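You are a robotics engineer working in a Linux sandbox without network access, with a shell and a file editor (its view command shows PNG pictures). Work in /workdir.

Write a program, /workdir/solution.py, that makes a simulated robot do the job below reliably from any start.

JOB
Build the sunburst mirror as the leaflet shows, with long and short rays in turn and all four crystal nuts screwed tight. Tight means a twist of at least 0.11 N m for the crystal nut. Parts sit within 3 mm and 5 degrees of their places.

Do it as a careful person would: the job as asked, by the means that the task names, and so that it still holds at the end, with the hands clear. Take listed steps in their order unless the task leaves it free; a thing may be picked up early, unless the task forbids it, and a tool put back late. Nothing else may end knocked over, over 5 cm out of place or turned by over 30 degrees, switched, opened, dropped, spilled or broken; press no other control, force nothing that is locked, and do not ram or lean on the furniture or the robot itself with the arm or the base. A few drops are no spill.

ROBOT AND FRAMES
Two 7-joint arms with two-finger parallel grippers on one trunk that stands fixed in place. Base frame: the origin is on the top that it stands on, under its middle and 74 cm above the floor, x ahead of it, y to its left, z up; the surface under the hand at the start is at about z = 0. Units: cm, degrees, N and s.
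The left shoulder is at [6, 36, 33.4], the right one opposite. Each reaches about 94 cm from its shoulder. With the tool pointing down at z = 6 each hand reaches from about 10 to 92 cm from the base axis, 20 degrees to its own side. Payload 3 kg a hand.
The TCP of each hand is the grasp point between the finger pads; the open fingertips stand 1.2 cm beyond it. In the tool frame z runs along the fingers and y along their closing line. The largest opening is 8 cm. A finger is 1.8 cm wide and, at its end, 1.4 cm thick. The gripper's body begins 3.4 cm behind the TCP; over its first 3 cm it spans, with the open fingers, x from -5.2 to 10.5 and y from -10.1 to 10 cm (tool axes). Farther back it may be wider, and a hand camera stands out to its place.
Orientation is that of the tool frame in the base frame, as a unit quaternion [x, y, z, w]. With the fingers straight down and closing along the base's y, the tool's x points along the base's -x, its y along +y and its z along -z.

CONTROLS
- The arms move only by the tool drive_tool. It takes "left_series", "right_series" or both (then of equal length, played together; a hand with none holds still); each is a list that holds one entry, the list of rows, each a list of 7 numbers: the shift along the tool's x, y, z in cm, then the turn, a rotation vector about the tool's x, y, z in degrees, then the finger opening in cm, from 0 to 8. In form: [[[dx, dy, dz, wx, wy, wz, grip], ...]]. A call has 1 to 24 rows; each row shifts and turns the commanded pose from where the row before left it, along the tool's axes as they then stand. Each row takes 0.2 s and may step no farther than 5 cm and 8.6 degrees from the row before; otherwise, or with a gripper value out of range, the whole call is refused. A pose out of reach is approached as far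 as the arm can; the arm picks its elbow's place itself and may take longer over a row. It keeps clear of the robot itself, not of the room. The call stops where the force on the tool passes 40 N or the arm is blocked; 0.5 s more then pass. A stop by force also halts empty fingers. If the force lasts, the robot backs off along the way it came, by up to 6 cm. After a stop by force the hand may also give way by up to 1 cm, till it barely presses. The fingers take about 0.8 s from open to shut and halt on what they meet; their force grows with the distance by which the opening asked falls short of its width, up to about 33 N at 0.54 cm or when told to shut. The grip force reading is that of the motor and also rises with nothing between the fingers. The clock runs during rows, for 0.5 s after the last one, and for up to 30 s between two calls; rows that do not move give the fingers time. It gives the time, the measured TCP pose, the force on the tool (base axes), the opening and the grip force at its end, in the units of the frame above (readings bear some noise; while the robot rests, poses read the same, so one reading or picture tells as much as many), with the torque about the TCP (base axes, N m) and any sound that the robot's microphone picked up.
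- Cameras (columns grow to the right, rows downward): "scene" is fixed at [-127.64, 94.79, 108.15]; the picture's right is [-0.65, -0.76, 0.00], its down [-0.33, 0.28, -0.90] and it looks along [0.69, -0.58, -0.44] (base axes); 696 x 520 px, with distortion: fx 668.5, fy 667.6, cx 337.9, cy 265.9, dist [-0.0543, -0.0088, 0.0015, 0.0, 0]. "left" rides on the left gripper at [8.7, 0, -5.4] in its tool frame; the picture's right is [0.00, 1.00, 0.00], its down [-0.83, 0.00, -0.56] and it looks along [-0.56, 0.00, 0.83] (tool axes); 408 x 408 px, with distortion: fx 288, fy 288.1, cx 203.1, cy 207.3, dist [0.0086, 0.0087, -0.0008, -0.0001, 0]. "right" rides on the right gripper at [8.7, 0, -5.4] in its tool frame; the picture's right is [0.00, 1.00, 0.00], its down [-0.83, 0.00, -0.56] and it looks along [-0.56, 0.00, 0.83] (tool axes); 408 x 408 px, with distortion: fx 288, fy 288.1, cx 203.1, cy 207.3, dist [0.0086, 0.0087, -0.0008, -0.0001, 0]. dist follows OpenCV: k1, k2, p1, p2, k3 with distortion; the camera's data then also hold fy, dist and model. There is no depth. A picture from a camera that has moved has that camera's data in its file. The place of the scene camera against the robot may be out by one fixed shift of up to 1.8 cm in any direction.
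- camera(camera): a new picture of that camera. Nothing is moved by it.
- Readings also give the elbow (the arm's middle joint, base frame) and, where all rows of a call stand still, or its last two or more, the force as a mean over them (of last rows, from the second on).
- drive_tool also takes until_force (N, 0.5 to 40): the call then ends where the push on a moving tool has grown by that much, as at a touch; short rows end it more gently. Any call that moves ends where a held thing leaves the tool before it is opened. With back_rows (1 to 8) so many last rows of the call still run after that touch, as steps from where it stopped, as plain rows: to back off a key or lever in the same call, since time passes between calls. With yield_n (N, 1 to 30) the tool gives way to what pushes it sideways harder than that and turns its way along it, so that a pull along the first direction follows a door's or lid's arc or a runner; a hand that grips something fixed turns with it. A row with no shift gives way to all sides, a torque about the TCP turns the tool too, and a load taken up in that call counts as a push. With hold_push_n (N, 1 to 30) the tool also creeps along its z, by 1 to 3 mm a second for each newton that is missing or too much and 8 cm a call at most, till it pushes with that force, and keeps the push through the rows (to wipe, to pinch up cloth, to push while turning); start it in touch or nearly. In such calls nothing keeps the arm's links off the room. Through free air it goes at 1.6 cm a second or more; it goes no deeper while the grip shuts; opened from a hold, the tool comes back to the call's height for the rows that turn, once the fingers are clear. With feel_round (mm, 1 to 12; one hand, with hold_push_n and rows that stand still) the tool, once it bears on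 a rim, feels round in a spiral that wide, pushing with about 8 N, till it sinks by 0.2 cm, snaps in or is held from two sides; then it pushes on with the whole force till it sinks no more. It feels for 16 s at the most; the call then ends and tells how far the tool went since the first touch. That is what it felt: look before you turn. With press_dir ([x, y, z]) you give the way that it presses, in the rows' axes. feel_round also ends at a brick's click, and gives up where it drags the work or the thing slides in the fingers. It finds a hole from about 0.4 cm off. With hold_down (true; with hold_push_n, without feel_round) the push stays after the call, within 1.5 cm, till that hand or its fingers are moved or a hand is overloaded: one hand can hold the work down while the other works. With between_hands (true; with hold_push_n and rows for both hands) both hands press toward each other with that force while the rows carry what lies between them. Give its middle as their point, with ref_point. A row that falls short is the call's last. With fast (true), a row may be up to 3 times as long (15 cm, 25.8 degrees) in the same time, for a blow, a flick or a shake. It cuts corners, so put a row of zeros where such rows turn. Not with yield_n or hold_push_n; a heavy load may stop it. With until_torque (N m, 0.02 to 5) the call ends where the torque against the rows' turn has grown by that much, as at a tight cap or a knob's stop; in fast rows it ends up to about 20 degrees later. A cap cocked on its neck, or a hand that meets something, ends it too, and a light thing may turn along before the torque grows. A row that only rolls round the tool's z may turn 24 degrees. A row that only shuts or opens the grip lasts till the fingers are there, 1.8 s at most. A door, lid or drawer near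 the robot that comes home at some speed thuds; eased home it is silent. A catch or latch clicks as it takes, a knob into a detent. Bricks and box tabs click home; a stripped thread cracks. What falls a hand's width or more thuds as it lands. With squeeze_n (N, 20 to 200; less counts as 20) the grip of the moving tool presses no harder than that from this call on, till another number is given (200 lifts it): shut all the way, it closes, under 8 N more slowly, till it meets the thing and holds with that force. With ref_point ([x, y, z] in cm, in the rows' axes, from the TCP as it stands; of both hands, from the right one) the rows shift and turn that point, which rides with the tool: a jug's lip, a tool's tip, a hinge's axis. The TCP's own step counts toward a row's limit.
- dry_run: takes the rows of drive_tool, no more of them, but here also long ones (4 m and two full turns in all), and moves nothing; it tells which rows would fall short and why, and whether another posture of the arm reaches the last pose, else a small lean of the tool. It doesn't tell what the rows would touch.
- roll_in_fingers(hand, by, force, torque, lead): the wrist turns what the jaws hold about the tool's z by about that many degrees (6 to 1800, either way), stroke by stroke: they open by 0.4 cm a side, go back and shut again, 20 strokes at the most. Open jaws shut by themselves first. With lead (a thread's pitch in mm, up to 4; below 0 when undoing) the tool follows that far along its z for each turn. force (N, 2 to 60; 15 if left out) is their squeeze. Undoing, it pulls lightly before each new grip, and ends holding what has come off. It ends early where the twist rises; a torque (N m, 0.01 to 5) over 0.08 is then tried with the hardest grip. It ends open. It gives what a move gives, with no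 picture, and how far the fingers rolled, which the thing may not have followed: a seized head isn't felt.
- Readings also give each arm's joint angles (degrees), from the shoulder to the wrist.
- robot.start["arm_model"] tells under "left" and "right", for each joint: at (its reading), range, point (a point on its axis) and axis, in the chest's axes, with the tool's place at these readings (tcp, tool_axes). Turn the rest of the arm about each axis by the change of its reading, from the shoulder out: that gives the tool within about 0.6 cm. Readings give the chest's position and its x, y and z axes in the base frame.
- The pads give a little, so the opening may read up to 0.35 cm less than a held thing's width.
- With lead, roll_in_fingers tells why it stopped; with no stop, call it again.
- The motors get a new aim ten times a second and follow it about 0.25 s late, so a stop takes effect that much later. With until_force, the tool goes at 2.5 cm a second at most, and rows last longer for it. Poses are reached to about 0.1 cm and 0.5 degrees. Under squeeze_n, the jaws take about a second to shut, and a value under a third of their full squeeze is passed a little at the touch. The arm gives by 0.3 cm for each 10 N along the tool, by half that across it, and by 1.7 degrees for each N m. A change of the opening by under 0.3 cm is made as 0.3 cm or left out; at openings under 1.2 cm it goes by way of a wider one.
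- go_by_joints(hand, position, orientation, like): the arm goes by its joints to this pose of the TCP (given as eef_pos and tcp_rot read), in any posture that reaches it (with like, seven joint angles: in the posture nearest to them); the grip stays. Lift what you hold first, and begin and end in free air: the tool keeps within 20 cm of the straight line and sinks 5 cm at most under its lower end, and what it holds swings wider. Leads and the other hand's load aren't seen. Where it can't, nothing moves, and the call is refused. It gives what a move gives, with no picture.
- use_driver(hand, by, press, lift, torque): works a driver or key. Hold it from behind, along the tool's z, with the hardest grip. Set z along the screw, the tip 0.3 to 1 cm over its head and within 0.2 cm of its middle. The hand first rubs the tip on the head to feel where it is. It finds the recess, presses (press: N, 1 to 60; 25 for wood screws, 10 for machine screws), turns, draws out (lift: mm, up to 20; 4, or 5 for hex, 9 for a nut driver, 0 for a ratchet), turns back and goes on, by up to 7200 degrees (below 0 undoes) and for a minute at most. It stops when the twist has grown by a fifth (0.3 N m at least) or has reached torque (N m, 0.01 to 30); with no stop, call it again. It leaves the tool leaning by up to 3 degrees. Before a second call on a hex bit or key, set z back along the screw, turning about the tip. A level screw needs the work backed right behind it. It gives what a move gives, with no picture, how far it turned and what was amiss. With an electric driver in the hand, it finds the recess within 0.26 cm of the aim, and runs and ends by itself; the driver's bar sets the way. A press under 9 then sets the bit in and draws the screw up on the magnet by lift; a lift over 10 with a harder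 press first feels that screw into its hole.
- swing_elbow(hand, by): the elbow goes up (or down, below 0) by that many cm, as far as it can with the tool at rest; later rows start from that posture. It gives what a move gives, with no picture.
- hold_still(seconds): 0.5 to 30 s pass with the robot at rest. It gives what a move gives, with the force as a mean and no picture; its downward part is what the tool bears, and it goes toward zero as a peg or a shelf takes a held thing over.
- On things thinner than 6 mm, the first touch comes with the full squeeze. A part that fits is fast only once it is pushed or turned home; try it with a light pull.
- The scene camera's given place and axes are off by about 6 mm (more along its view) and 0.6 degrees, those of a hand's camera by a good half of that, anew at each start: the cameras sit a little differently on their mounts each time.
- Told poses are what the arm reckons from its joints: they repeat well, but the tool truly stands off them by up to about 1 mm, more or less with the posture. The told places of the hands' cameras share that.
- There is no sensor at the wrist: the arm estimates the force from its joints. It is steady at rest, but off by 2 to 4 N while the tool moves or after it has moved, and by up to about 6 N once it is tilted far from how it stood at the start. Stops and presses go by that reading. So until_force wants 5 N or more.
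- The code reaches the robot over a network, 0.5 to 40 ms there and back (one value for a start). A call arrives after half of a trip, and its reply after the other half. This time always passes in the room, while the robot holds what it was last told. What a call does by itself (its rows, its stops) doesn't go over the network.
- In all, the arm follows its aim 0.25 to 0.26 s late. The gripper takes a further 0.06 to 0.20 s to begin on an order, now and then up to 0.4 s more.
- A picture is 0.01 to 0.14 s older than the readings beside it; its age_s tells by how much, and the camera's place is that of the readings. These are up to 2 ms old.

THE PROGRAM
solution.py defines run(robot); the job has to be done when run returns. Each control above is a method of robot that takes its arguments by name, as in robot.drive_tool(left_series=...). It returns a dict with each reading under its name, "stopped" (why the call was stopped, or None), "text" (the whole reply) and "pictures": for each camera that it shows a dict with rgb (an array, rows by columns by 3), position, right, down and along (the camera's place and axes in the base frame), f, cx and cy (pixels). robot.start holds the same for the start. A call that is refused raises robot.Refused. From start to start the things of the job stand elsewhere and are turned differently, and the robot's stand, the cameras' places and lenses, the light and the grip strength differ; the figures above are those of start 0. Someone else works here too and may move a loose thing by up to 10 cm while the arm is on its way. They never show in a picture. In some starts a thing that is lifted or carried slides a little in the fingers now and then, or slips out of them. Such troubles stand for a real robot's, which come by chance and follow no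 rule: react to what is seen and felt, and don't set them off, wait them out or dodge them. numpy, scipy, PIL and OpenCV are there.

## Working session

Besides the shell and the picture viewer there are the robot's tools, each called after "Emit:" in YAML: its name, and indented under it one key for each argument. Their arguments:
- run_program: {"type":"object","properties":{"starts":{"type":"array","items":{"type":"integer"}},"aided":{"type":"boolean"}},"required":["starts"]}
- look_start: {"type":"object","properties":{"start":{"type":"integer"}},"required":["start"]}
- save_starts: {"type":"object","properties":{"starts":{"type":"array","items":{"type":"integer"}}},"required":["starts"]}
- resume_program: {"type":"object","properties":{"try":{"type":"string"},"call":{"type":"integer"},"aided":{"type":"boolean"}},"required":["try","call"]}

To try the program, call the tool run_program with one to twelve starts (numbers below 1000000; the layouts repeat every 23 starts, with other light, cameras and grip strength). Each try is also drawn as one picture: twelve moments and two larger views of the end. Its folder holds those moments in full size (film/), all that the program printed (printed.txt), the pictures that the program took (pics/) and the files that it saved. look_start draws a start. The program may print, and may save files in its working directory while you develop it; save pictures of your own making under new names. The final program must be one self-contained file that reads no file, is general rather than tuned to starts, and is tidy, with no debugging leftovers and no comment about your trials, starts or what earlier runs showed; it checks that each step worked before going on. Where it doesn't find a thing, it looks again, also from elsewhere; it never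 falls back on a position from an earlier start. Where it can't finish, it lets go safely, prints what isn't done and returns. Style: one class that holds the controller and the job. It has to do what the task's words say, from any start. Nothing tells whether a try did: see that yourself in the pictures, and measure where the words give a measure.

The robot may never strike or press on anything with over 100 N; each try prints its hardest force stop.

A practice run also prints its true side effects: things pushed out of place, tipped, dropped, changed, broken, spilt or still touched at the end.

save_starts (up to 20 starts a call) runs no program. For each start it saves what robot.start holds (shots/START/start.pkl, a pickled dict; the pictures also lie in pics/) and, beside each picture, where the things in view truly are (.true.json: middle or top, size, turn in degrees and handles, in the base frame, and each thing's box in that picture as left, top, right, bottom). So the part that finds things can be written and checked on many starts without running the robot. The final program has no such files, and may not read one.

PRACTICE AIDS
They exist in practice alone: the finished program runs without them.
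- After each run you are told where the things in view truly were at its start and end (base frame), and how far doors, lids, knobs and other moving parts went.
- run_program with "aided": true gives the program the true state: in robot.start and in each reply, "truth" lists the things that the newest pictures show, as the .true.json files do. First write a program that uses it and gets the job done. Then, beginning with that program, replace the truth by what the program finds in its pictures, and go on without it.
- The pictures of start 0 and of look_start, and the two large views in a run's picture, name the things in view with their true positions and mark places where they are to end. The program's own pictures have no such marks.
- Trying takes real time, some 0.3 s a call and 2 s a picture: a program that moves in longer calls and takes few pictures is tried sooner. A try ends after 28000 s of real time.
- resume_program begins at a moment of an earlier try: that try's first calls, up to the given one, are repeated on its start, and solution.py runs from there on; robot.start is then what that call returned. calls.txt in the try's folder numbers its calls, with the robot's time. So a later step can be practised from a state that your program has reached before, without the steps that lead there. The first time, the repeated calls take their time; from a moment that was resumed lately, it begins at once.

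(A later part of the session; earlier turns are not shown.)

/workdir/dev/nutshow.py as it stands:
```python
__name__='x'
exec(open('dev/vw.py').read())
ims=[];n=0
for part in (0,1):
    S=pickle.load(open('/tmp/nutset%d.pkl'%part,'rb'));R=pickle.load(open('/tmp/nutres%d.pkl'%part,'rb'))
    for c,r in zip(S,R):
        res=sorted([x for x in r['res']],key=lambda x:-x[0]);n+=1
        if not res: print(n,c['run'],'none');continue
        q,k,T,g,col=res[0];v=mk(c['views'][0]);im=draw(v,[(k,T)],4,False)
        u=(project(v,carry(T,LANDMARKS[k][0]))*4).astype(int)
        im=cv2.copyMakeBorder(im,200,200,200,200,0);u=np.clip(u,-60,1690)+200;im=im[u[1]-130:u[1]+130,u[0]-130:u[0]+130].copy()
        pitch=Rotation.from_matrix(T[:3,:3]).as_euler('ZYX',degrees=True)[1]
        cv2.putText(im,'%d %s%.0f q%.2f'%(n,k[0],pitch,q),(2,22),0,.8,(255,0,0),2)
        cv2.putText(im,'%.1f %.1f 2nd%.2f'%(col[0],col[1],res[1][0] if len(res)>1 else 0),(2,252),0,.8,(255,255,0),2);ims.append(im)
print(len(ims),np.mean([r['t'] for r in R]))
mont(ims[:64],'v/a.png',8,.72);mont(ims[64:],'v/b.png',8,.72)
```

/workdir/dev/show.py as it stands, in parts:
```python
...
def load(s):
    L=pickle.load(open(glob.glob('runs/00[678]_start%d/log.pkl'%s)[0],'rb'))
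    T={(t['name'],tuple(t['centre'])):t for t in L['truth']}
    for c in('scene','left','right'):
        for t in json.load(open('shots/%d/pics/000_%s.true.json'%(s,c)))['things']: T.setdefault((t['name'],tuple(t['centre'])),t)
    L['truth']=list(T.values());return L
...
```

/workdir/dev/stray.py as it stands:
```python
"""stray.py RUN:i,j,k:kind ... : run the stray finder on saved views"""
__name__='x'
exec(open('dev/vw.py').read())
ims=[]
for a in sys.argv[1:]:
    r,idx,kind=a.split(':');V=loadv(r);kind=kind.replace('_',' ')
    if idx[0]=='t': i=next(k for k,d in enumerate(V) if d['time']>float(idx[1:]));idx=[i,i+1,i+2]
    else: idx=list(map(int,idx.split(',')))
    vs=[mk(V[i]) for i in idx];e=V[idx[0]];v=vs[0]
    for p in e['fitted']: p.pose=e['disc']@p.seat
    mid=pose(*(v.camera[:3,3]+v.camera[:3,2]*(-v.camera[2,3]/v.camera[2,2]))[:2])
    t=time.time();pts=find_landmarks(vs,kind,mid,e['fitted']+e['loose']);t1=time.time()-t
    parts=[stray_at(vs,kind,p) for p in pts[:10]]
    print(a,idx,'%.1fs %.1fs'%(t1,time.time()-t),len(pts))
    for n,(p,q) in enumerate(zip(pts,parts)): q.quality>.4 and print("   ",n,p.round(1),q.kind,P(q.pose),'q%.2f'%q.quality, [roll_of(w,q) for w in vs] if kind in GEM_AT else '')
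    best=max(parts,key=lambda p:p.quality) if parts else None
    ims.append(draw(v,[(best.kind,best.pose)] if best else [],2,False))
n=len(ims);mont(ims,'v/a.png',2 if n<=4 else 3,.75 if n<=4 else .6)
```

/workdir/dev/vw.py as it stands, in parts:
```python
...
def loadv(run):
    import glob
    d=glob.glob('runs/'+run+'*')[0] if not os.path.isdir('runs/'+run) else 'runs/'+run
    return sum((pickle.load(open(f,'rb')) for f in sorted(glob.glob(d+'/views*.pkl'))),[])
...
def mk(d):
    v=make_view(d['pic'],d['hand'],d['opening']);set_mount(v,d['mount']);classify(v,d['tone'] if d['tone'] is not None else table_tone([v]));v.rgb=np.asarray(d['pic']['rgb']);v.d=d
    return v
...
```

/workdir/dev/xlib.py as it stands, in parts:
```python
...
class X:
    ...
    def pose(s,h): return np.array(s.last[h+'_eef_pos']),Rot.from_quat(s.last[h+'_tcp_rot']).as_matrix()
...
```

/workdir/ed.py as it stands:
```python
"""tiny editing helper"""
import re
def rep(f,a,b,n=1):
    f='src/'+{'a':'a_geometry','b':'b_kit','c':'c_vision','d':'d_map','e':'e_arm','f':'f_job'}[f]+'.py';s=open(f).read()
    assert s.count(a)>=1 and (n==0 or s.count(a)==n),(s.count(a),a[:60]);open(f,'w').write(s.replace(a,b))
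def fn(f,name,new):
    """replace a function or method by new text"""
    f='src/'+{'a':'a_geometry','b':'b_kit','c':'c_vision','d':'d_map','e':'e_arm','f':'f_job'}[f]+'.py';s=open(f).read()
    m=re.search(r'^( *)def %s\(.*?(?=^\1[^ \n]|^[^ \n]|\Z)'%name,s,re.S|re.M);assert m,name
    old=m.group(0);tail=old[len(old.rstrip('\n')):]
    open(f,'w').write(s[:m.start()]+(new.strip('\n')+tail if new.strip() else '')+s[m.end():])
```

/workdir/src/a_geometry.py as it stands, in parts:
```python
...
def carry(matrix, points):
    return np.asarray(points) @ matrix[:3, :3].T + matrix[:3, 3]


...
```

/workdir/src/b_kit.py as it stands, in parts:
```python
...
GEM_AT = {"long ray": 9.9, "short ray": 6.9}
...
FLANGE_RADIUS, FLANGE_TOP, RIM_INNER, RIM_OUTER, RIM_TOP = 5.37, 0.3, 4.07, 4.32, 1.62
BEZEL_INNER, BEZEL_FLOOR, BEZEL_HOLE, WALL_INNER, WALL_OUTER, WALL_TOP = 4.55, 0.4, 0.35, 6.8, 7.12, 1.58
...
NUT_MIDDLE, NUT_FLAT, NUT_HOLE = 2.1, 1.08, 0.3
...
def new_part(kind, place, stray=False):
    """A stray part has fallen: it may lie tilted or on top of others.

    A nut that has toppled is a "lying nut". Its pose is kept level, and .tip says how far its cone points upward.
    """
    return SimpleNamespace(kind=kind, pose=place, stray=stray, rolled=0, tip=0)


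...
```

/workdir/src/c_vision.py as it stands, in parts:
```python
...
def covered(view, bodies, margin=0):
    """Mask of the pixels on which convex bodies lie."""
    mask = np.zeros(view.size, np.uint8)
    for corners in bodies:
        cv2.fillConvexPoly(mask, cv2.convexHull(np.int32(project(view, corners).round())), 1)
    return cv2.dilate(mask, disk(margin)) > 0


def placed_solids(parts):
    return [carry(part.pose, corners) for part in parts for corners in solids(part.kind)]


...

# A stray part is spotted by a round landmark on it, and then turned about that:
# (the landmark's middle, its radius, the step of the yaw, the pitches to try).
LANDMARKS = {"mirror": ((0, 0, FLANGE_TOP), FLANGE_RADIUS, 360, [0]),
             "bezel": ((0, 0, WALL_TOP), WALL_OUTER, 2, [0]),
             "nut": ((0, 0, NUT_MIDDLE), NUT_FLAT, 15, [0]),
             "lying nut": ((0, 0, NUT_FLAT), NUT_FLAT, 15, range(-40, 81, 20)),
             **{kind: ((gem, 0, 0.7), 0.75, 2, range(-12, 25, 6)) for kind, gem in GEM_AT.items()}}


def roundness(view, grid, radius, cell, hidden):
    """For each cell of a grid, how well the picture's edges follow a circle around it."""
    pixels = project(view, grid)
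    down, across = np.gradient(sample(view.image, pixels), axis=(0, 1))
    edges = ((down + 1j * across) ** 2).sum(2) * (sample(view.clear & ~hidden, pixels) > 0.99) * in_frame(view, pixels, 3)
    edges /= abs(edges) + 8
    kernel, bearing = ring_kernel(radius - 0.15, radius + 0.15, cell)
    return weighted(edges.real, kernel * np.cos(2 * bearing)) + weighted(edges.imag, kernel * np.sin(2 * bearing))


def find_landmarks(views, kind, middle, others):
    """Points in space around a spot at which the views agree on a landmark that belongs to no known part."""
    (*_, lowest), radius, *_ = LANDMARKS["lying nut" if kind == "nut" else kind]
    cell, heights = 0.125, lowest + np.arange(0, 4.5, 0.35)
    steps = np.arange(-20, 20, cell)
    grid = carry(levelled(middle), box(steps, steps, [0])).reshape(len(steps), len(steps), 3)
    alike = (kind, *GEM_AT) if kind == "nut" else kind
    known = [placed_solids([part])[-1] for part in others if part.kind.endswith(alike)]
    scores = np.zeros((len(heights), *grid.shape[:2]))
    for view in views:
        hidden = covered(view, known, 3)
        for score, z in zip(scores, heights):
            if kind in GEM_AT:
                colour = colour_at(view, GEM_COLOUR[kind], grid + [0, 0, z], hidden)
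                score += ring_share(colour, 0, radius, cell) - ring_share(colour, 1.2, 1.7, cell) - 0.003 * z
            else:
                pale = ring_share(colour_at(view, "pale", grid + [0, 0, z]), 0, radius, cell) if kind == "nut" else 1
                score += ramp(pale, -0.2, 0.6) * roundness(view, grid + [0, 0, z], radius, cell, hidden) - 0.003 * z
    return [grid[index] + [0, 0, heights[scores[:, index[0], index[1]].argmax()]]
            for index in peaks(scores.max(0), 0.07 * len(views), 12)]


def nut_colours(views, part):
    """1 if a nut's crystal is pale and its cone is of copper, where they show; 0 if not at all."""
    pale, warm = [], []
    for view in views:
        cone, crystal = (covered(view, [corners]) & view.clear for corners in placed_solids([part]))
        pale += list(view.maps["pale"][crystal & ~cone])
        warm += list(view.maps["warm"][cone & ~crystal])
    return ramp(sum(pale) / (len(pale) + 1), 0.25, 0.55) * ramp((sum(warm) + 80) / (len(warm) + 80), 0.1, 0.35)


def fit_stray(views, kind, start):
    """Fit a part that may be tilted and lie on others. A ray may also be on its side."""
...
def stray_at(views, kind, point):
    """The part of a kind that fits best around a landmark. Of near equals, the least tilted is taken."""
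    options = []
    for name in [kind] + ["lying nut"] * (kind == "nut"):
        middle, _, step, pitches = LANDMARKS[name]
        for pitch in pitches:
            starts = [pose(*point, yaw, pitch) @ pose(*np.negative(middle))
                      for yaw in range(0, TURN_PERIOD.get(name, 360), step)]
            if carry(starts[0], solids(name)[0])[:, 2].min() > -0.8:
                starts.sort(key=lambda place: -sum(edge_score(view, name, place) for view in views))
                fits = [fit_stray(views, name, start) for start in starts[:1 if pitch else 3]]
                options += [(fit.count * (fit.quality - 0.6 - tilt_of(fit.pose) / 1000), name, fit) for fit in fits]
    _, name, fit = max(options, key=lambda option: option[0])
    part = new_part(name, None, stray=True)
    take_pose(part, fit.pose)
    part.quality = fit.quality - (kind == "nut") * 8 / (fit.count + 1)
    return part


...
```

View /workdir/v/a.png

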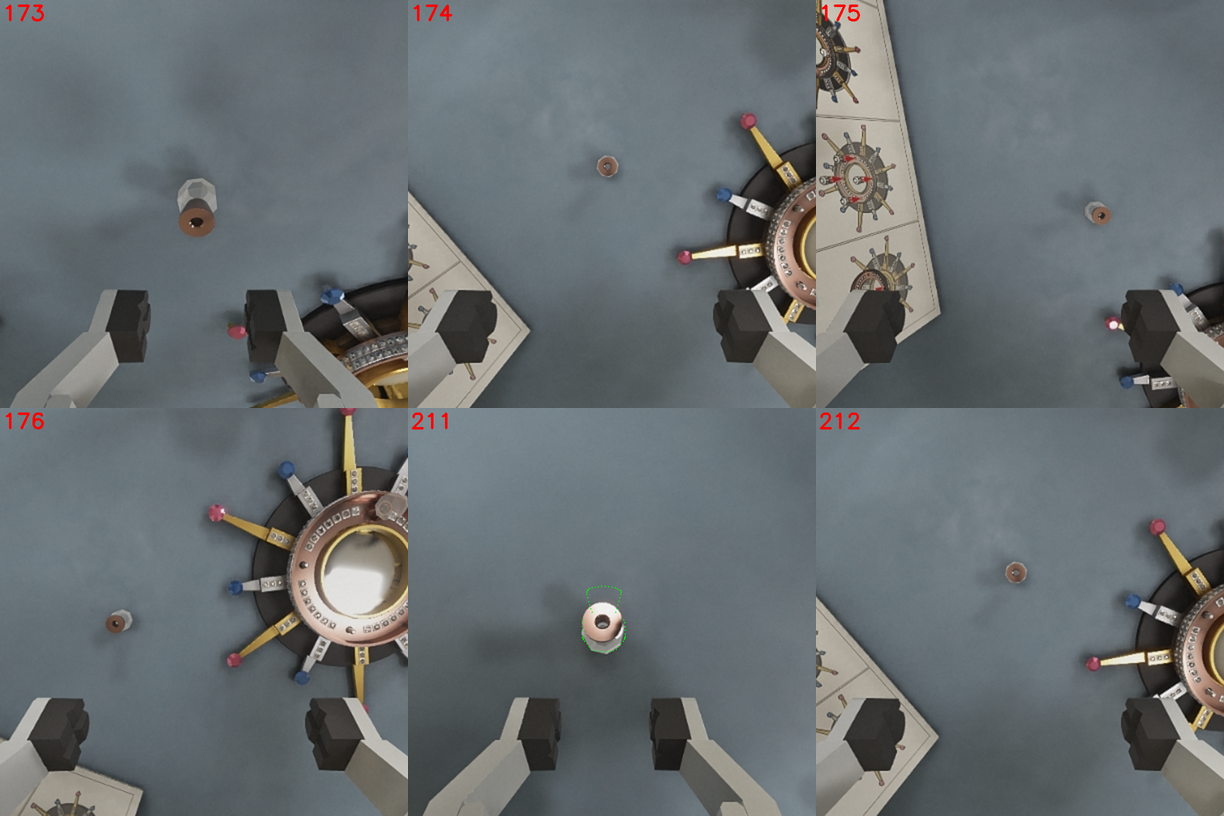

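```bash
cd /workdir && export OMP_NUM_THREADS=1 OPENBLAS_NUM_THREADS=1; sed -n 150,175p src/b_kit.py; grep -n "def classify" -A32 src/c_vision.py;  cat > /tmp/t.py <<'EOF'
import pickle,numpy as np
from types import SimpleNamespace
n=0
for p in (0,1):
    for b in pickle.load(open('/tmp/nutres%d.pkl'%p,'rb')):
        n+=1
        if b['res']:
            y=max(b['res'],key=lambda r:r[0])
            if y[5].tip>55: print(n,b['run'],b['idx'],round(y[0],2),round(y[5].tip),end='; ')
EOF
python /tmp/t.py;  python dev/stray.py 036_start222:174,175,176:nut 036_start222:212,213,214:nut | awk '$0!~/q0\.[45]/ || $1==0'
```

```text
def nut_edges(eye):
    cone, crystal = (outline(corners, eye, 0.2) for corners in solids("nut"))
    rise = (1.7 - cone[:, 2:3]) / (eye[2] - cone[:, 2:3])
    hidden = np.linalg.norm((cone[:, :3] + (eye - cone[:, :3]) * rise)[:, :2], axis=1) < 1.2
    return np.vstack([cone[~hidden], crystal[crystal[:, 2] > 1.6]])


def lying_nut_edges(eye):
    eye = carry(np.linalg.inv(LAID_DOWN), eye)
    cone, crystal = (outline(corners, eye, 0.2) for corners in solids("nut"))
    if eye[2] > 0:
        edges = [beside(cone, crystal, eye), crystal[crystal[:, 2] > 1.5]]
    else:
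        edges = [cone[(cone[:, 2] > 0) & (cone[:, 2] < 1.1)], beside(crystal, cone, eye),
                 round_edge(*NUT_CONE[0], 24), round_edge(NUT_HOLE, 0, 8)]
    return moved(np.vstack(edges), LAID_DOWN)


def edges_of(kind, eye):
    if kind in GEM_AT:
        return ray_edges(kind, eye)
    return {"disc": disc_edges, "stud": stud_edges, "ray on its side": side_edges, "mirror": mirror_edges,
            "bezel": bezel_edges, "nut": nut_edges, "lying nut": lying_nut_edges}[kind](eye)

86:def classify(view, tone):
87-    """Give a view maps, from 0 to 1, of the colours that matter, as they differ from the table's.
88-
89-    Silver and crystal may mirror the table, so "filled" also takes in what is hemmed by sharp edges.
90-    """
91-    blueness, greenness, light = (view.tones - np.float32(tone)).transpose(2, 0, 1)
92-    blue = ramp(blueness, 0.1, 0.22)
93-    solid = np.maximum.reduce([ramp(blueness, -0.075, -0.135), blue, ramp(abs(greenness), 0.05, 0.1)])
94-    if (solid < 0.2).mean() > 0.05:
95-        light = light - np.median(light[solid < 0.2])
96-    pink = ramp(greenness, -0.17, -0.27)
97-    warm = ramp(blueness, -0.3, -0.45) * (1 - pink)
98-    plain = (1 - warm) * (1 - pink) * (1 - blue)
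99-    slope = np.linalg.norm(np.hypot(*np.gradient(cv2.GaussianBlur(view.image, (0, 0), 0.7), axis=(0, 1))), axis=2)
100-    grain = np.percentile(slope, 35)
101-    outlined = cv2.morphologyEx(ramp(slope, 3 * grain + 2, 4 * grain + 5), cv2.MORPH_CLOSE,
102-                                disk(0.7 * view.focal[0] / view.camera[2, 3]))
103-    filled = np.maximum(solid, cv2.erode(outlined, disk(2)))
104-    view.maps = dict(table=1 - solid, solid=solid, bare=1 - filled, filled=filled, blue=blue, pink=pink, warm=warm,
105-                     grey=solid * plain, dark=solid * plain * ramp(light, -0.1, -0.35),
106-                     pale=plain * ramp(light, -0.5, -0.25))
107-
108-
109-def colour_at(view, colour, points, hidden=None):
110-    """Values of a colour map at points in space; NaN where they can't be seen."""
111-    visible = view.clear if hidden is None else view.clear & ~hidden
112-    return sample(np.where(visible, view.maps[colour], np.nan), project(view, points), np.nan)
113-
114-
115-def share(values, axis=-1):
116-    """Mean of the values that were seen; 0 where fewer than half were."""
117-    seen = np.isfinite(values)
118-    return np.where(seen.mean(axis) >= 0.5, np.nansum(values, axis) / np.maximum(seen.sum(axis), 1), 0)
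5 027_start106 [59, 60] 0.49 66; 8 027_start106 [104] 0.53 64; 142 027_start135 [243, 244] 0.6 69; 036_start222:174,175,176:nut [174, 175, 176] 1.4s 7.8s 30
    0 [ 32.9 -12.    3.2] nut (32.77,-11.87,0.83 y15.7 t0.9) q0.50 
    6 [ 52.7 -22.5   5.3] lying nut (52.59,-22.47,4.25 y90.5 t0.0) q0.71 
    9 [ 54.3 -23.1   2.1] lying nut (54.50,-23.10,1.03 y-87.7 t0.0) q0.64 
036_start222:212,213,214:nut [212, 213, 214] 1.2s 8.4s 30
    0 [ 33.  -12.    3.2] nut (32.93,-12.01,0.31 y13.9 t0.6) q0.62 
    5 [ 52.7 -22.5   5.3] lying nut (52.61,-22.55,4.22 y-90.7 t0.0) q0.68 
    7 [ 54.6 -23.2   1.4] nut (54.67,-23.43,-0.69 y2.2 t0.1) q0.79 
    9 [ 55.1 -14.    2.5] lying nut (55.19,-14.04,1.32 y28.2 t0.0) q0.68 
```

```bash
cd /workdir && export OMP_NUM_THREADS=1 OPENBLAS_NUM_THREADS=1; cat > /tmp/e.py <<'EOF'
import sys;sys.path.insert(0,'.')
from ed import *
s=open('src/c_vision.py').read();a=s.index('# A stray part is spotted');b=s.index('def roundness')
open('src/c_vision.py','w').write(s[:a]+'''# A stray part is spotted by a round landmark on it, and then turned about that:
# (the part's shape, the landmark's middle, its radius, the step of the yaw, the pitches to try).
LANDMARKS = {"mirror": [("mirror", (0, 0, FLANGE_TOP), FLANGE_RADIUS, 360, [0])],
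             "bezel": [("bezel", (0, 0, WALL_TOP), WALL_OUTER, 2, [0])],
             "nut": [("lying nut", (0, 0, NUT_FLAT), NUT_FLAT, 15, (-40, -20, 0, 20, 40, 60, 90)),
                     ("lying nut", (-NUT_MIDDLE, 0, NUT_FLAT), NUT_FLAT, 15, (40, 60, 90)),
                     ("nut", (0, 0, NUT_MIDDLE), NUT_FLAT, 15, [0])],
             **{kind: [(kind, (gem, 0, 0.7), 0.75, 2, range(-12, 25, 6))] for kind, gem in GEM_AT.items()}}


'''+s[b:])
rep('c','''(*_, lowest), radius, *_ = LANDMARKS["lying nut" if kind == "nut" else kind]''','''_, (*_, lowest), radius, *_ = LANDMARKS[kind][0]''')
rep('c','''    for name in [kind] + ["lying nut"] * (kind == "nut"):
        middle, _, step, pitches = LANDMARKS[name]
''','''    for name, middle, _, step, pitches in LANDMARKS[kind]:
''')
rep('c','''view.maps["warm"][cone & ~crystal])''','''view.maps["warm"][cone & ~crystal & (view.image.max(2) < 245)])''')
rep('c','"""1 if a nut\'s crystal is pale and its cone is of copper, where they show; 0 if not at all."""','"""1 if a nut\'s crystal is pale and its cone is of copper, where they show without glare; 0 if not at all."""')
EOF
python /tmp/e.py; sed -i "s/LANDMARKS\[k\]\[0\]/[0,0,1.5]/" dev/nutshow.py; sed -i "s/'q%.2f'%q.quality,/'q%.2f'%q.quality,'tip%.0f'%q.tip,/" dev/stray.py; python dev/stray.py 036_start222:174,175,176:nut 036_start222:212,213,214:nut 028_start118:176,177,178:nut 028_start127:191,192,193:nut 027_start108:210,211,212:nut | awk '$0!~/q0\.[45]/ || $1==0'; cat > /tmp/t.py <<'EOF'
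__name__='x';exec(open('dev/vw.py').read())
V=loadv('036_start222')
for idx in ([173],[211],[174],[175],[176],[174,175,176]):
    vs=[mk(V[i]) for i in idx]
    f=fit_stray(vs,'lying nut',pose(32.97,-11.94,1,90,90)@pose(z=-NUT_FLAT));part=new_part('lying nut',f.pose)
    v=vs[0];cone, crystal = (covered(v, [corners]) & v.clear for corners in placed_solids([part]))
    print(idx,round(f.quality,2),round(nut_colours(vs,part),2),carry(f.pose,[0,0,NUT_FLAT]).round(2),'pale',(crystal&~cone).sum(),v.maps['pale'][crystal&~cone].mean(),'warm',(cone&~crystal).sum(),v.maps['warm'][cone&~crystal].mean(),v.maps['warm'][cone].mean(),np.percentile(v.image.max(2)[cone&~crystal],[10,50]) if (cone&~crystal).any() else '')
EOF
python /tmp/t.py 2>&1 | grep -v Warn
```

```text
036_start222:174,175,176:nut [174, 175, 176] 1.6s 13.3s 30
    0 [ 32.9 -12.    3.2] lying nut (33.00,-11.97,0.00 y-0.3 t0.0) q0.88 tip90 
    6 [ 52.7 -22.5   5.3] lying nut (52.59,-22.47,4.25 y90.5 t0.0) q0.71 tip59 
    9 [ 54.3 -23.1   2.1] lying nut (54.50,-23.10,1.03 y-87.7 t0.0) q0.64 tip-1 
036_start222:212,213,214:nut [212, 213, 214] 1.3s 13.3s 30
    0 [ 33.  -12.    3.2] lying nut (33.00,-11.95,0.00 y0.0 t0.0) q0.87 tip90 
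    5 [ 52.7 -22.5   5.3] lying nut (52.61,-22.55,4.22 y-90.7 t0.0) q0.68 tip-1 
    7 [ 54.6 -23.2   1.4] nut (54.67,-23.43,-0.69 y2.2 t0.1) q0.79 tip0 
    9 [ 55.1 -14.    2.5] lying nut (55.19,-14.04,1.32 y28.2 t0.0) q0.68 tip60 
028_start118:176,177,178:nut [176, 177, 178] 1.2s 13.1s 30
    0 [40.4 -1.1  2.8] nut (40.35,-1.22,0.61 y0.2 t0.7) q0.47 tip0 
    3 [42.1 -2.1  3.5] lying nut (42.29,-2.07,2.12 y15.3 t0.0) q0.79 tip88 
028_start127:191,192,193:nut [191, 192, 193] 1.2s 13.9s 30
    0 [35.3  5.5  1.8] lying nut (35.30,5.57,0.29 y-149.8 t0.0) q0.70 tip91 
    1 [30.1 20.3  1.4] lying nut (29.16,20.68,0.00 y151.0 t0.0) q0.60 tip62 
027_start108:210,211,212:nut [210, 211, 212] 1.3s 13.1s 30
    0 [42.5 47.1  1.1] lying nut (42.47,47.18,0.00 y-165.0 t0.0) q0.56 tip89 
    1 [42.2 50.5  1.8] lying nut (43.50,50.01,0.02 y-21.9 t0.0) q0.76 tip39 
    5 [35.2 38.5  1.1] lying nut (35.13,38.50,0.00 y-120.4 t0.0) q0.62 tip64 
    7 [42.2 48.7  2.5] lying nut (42.23,48.78,1.25 y-93.4 t0.0) q0.61 tip-22 
    9 [49.5 37.   4.9] lying nut (48.04,37.85,2.41 y148.2 t0.0) q0.71 tip43 
  print(idx,round(f.quality,2),round(nut_colours(vs,part),2),carry(f.pose,[0,0,NUT_FLAT]).round(2),'pale',(crystal&~cone).sum(),v.maps['pale'][crystal&~cone].mean(),'warm',(cone&~crystal).sum(),v.maps['warm'][cone&~crystal].mean(),v.maps['warm'][cone].mean(),np.percentile(v.image.max(2)[cone&~crystal],[10,50]) if (cone&~crystal).any() else '')
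  ret = ret.dtype.type(ret / rcount)
[173] 0.89 1.0 [ 33.   -11.86   0.84] pale 964 0.9923124 warm 583 0.9213917 0.79119694 [ 74.57 129.93]
[211] 0.6 0.83 [ 33.03 -12.03   0.55] pale 521 0.9800483 warm 253 0.040419374 0.3873781 [169.61 240.9 ]
[174] 0.88 1.0 [ 33.02 -11.95   0.77] pale 80 0.99019575 warm 0 nan 0.65143496 
[175] 0.97 1.0 [ 32.94 -11.9    0.88] pale 190 1.0 warm 60 0.5941614 0.7615305 [124.63 142.59]
[176] 0.96 1.0 [ 33.04 -12.02   0.89] pale 196 1.0 warm 70 0.5627337 0.71206415 [ 92.69 102.28]
[174, 175, 176] 0.91 1.0 [ 33.01 -11.97   0.88] pale 89 1.0 warm 0 nan 0.65184015 
```

```bash
cd /workdir && grep -h -B2 "left the tool" runs/036_start222/dev.log | sed -E 's/ +/ /g' | cut -c1-150; for f in runs/024_start*/dev.log runs/036_start*/dev.log; do awk -v f=$f '/ pick /{k=$3" "$4} /left the tool/{sub(/\(.*/,"",k); print substr(f,6,12),$1,k,$4,$5}' $f; done
```

```text
 165.5 .114 drive 2 (19.68,-8.90,2.67 y90.3 t11.9) w1.32 F [0.5, -1.3, 0.2] T 0.12 q [ 13 -6 163 -16 -12] 
 165.5 park
 168.7 .115 drive 24 (33.64,-12.98,3.23 y53.9 t11.8) w0.00 F [-0.1, 0.9, 0.0] T 0.18 q [ 16 -9 154 0 -13] stopped in row 11 (right hand): the held thi
--
 660.3 put_in
 665.8 .432 drive 24 (42.08,-36.81,8.18 y36.5 t0.4) w1.32 F [1.6, -1.7, 0.4] T 0.03 q [ 4 24 162 -7 -33] 
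 669.1 .433 drive 24 (33.23,-12.48,2.51 y103.2 t0.5) w0.00 F [0.9, -1.8, 0.2] T 0.06 q [ 20 20 156 -50 -25] stopped in row 14 (right hand): the held t
--
 845.0 .548 drive 2 (58.02,7.06,2.95 y7.6 t0.4) w0.36 F [0.4, 0.5, 1.1] T 0.13 q [ 48 12 95 -15 41] 
 845.0 put_in
 846.5 .549 drive 18 (49.39,8.44,4.24 y18.6 t0.5) w0.00 F [0.4, -1.7, 0.3] T 0.0 q [ 39 14 110 -18 39] stopped in row 5 (right hand): the held thing l
--
 860.7 .560 drive 2 (53.41,7.85,3.03 y6.4 t0.2) w0.36 F [0.7, 1.1, 1.9] T -0.02 q [ 44 12 103 -14 45] 
 860.7 put_in
 862.0 .561 drive 16 (45.30,8.53,4.36 y19.0 t0.0) w0.00 F [1.5, -3.4, 0.3] T -0.07 q [ 36 15 116 -17 41] stopped in row 5 (right hand): the held thing
--
 875.8 .572 drive 2 (48.70,8.25,2.97 y8.4 t0.2) w0.36 F [0.8, -1.6, -0.4] T 0.08 q [ 40 12 110 -15 48] 
 875.8 put_in
 877.8 .573 drive 13 (36.17,7.84,6.17 y32.5 t0.2) w0.00 F [2.1, -0.4, 0.7] T 0.04 q [ 27 18 130 -20 37] stopped in row 8 (right hand): the held thing 
--
 955.6 put_in
 961.3 .630 drive 24 (41.99,-35.04,4.69 y-35.0 t0.5) w1.96 F [-0.4, -0.2, 0.5] T 0.22 q [ 12 11 161 -18 50] 
 965.2 .631 drive 24 (32.05,-11.22,4.30 y1.4 t0.2) w0.00 F [3.1, 0.1, 1.9] T -0.06 q [ 14 14 160 -29 64] stopped in row 14 (right hand): the held thin
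024_start201 132.7 nut 24 (25.83,-9.50,4.61
024_start201 631.5 long ray 24 (25.22,13.64,2.70
024_start201 960.5 mirror 2 (60.34,55.69,2.82
024_start202 473.8 long ray 24 (40.13,-24.47,2.52
024_start203 117.5 bezel 13 (44.32,7.59,3.07
024_start203 134.8 bezel 10 (51.61,8.14,3.01
024_start203 187.5 long ray 18 (34.17,-5.69,3.57
024_start206 170.8 short ray 17 (41.42,-37.29,2.49
024_start206 719.4 mirror 2 (48.17,-69.62,2.87
024_start206 818.5 nut 24 (39.79,-48.17,3.96
024_start207 1029.6 nut 24 (26.10,-65.86,3.82
024_start207 1053.4 nut 24 (25.60,-5.68,8.07
024_start207 1081.9 lying nut 4 (27.08,-10.73,5.10
024_start208 304.4 long ray 24 (40.94,-33.67,13.54
024_start210 424.7 long ray 24 (37.29,-53.84,3.16
024_start210 1024.3 nut 24 (41.84,-40.13,4.43
024_start210 1412.4 nut 24 (12.73,-77.67,3.92
024_start211 1272.2 nut 24 (39.72,-23.90,3.80
024_start211 1493.9 nut 24 (38.72,-21.03,3.92
036_start214 334.3 long ray 24 (40.51,-25.75,2.49
036_start214 402.3 long ray 24 (31.14,-10.25,2.77
036_start214 672.1 short ray 24 (41.65,-30.69,2.69
036_start214 691.2 short ray 18 (43.96,-26.01,3.39
036_start216 1223.7 nut 24 (35.98,-56.21,3.91
036_start217 1201.1 nut 24 (25.16,-66.36,3.87
036_start218 332.5 long ray 24 (31.00,-61.87,3.21
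036_start218 689.4 short ray 24 (42.04,-33.74,10.15
036_start218 715.3 short ray 24 (40.02,-42.85,4.73
036_start218 1236.7 nut 24 (28.18,-64.35,3.79
036_start219 318.5 long ray 24 (32.53,-11.72,4.45
036_start219 1005.0 nut 24 (38.05,-20.01,4.94
036_start219 1370.9 nut 24 (37.80,-53.32,3.94
036_start220 964.7 nut 24 (25.93,-65.96,3.94
036_start222 168.7 long ray 24 (33.64,-12.98,3.23
036_start222 669.1 short ray 24 (33.23,-12.48,2.51
036_start222 846.5 bezel 18 (49.39,8.44,4.24
036_start222 862.0 bezel 16 (45.30,8.53,4.36
036_start222 877.8 bezel 13 (36.17,7.84,6.17
036_start222 965.2 nut 24 (32.05,-11.22,4.30
```

```bash
cd /workdir && export OMP_NUM_THREADS=1 OPENBLAS_NUM_THREADS=1; sed -n '/^def nut_mode/,$p' dev/exp8.py; cat dev/mk8.py; grep -n "CARRY" src/*.py | cut -c1-170
```

```text
def nut_mode(j,rng,over,end):
    last=lambda:[p for p in j.loose if p.kind.endswith('nut')][-1]
    while j.reading['time']<end and KIT['nut']>sum(p.kind=='nut' for p in j.fitted):
        try:
            if not j.held:
                if not j.all_known(): j.search(j.hand)
                if not j.pick(min((p for p in j.loose if p.kind.endswith('nut')),key=j.effort)): continue
            j.mirages=[];j.missed=[];t=j.reading['time'];topple(j,rng,over);p=last()
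            say('FOUND',p.kind,P(p.pose),'disc',P(np.linalg.solve(j.disc.pose,p.pose)))
            for n in range(12):
                if not j.all_known(): j.search(j.hand)
                if j.pick(last()):
                    if holds_well(j.held): say('RECOVERED',n,'%.0f s'%(j.reading['time']-t));break
                    say('PARK',j.held.kind,P(j.held.grip),'w%.2f'%j.width);j.park()
            else: raise RuntimeError('too many')
        except RuntimeError as e:
            say('FAILED',e)
            if j.held: j.withdraw()
            if j.all_known():
                p=last();j.loose=without(j.loose,p);j.ground=np.maximum(j.ground,heights_of([p]))
            KIT['nut']-=1
def main(j):
    key=tuple(round(float(x),2) for x in j.robot.start['pictures']['scene']['position'])
    seed,mode=MODES[key];rng=np.random.default_rng(seed);say('MODE',mode);print('MODE',mode)
    try:
        if mode=='over':
            j.lacking=lambda:[k for k,n in dict(KIT,nut=seed%2).items() if sum(p.kind==k for p in j.fitted)<n];j.tighten_nuts=lambda:None
            j.build();nut_mode(j,rng,True,1900)
        else:
            j.choose_arm();j.survey();j.calibrate_close();j.spot=levelled(j.disc.pose)
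            drag_mode(j,rng) if mode=='drag' else nut_mode(j,rng,False,1700)
    finally:
        if j.ground is not None: checkpoint(j,'last')
        j.withdraw()
import sys,pickle
modes={}
for a in sys.argv[1:]:
    s,m=a.split(':');st=pickle.load(open(f'shots/{s}/start.pkl','rb'))
    modes[tuple(round(float(x),2) for x in st['pictures']['scene']['position'])]=(int(s),m)
open('dev/m8.py','w').write('MODES=%r\n'%modes+open('dev/exp8.py').read())
src/f_job.py:12:HOVER, CARRY = 6.0, 1.0
src/f_job.py:83:    needs = levels + (np.maximum(heights[map_cells(swept)] + 0.5, CARRY) - swept[..., 2]).max(1)
src/f_job.py:231:        return carry(self.held.grip, underside(self.held.kind) - [0, 0, CARRY * self.held.stray]) if self.held else ()
src/f_job.py:664:        self.move(self.hand @ pose(z=(3 if part.stray else CARRY) / goal[2, 2]), 1.2)
src/f_job.py:751:        place = self.approach((place, *(raised(place, height) @ np.linalg.inv(part.grip) for height in (CARRY, 0, 9)))
src/f_job.py:759:            self.move(raised(place, CARRY) @ np.linalg.inv(part.grip))
```

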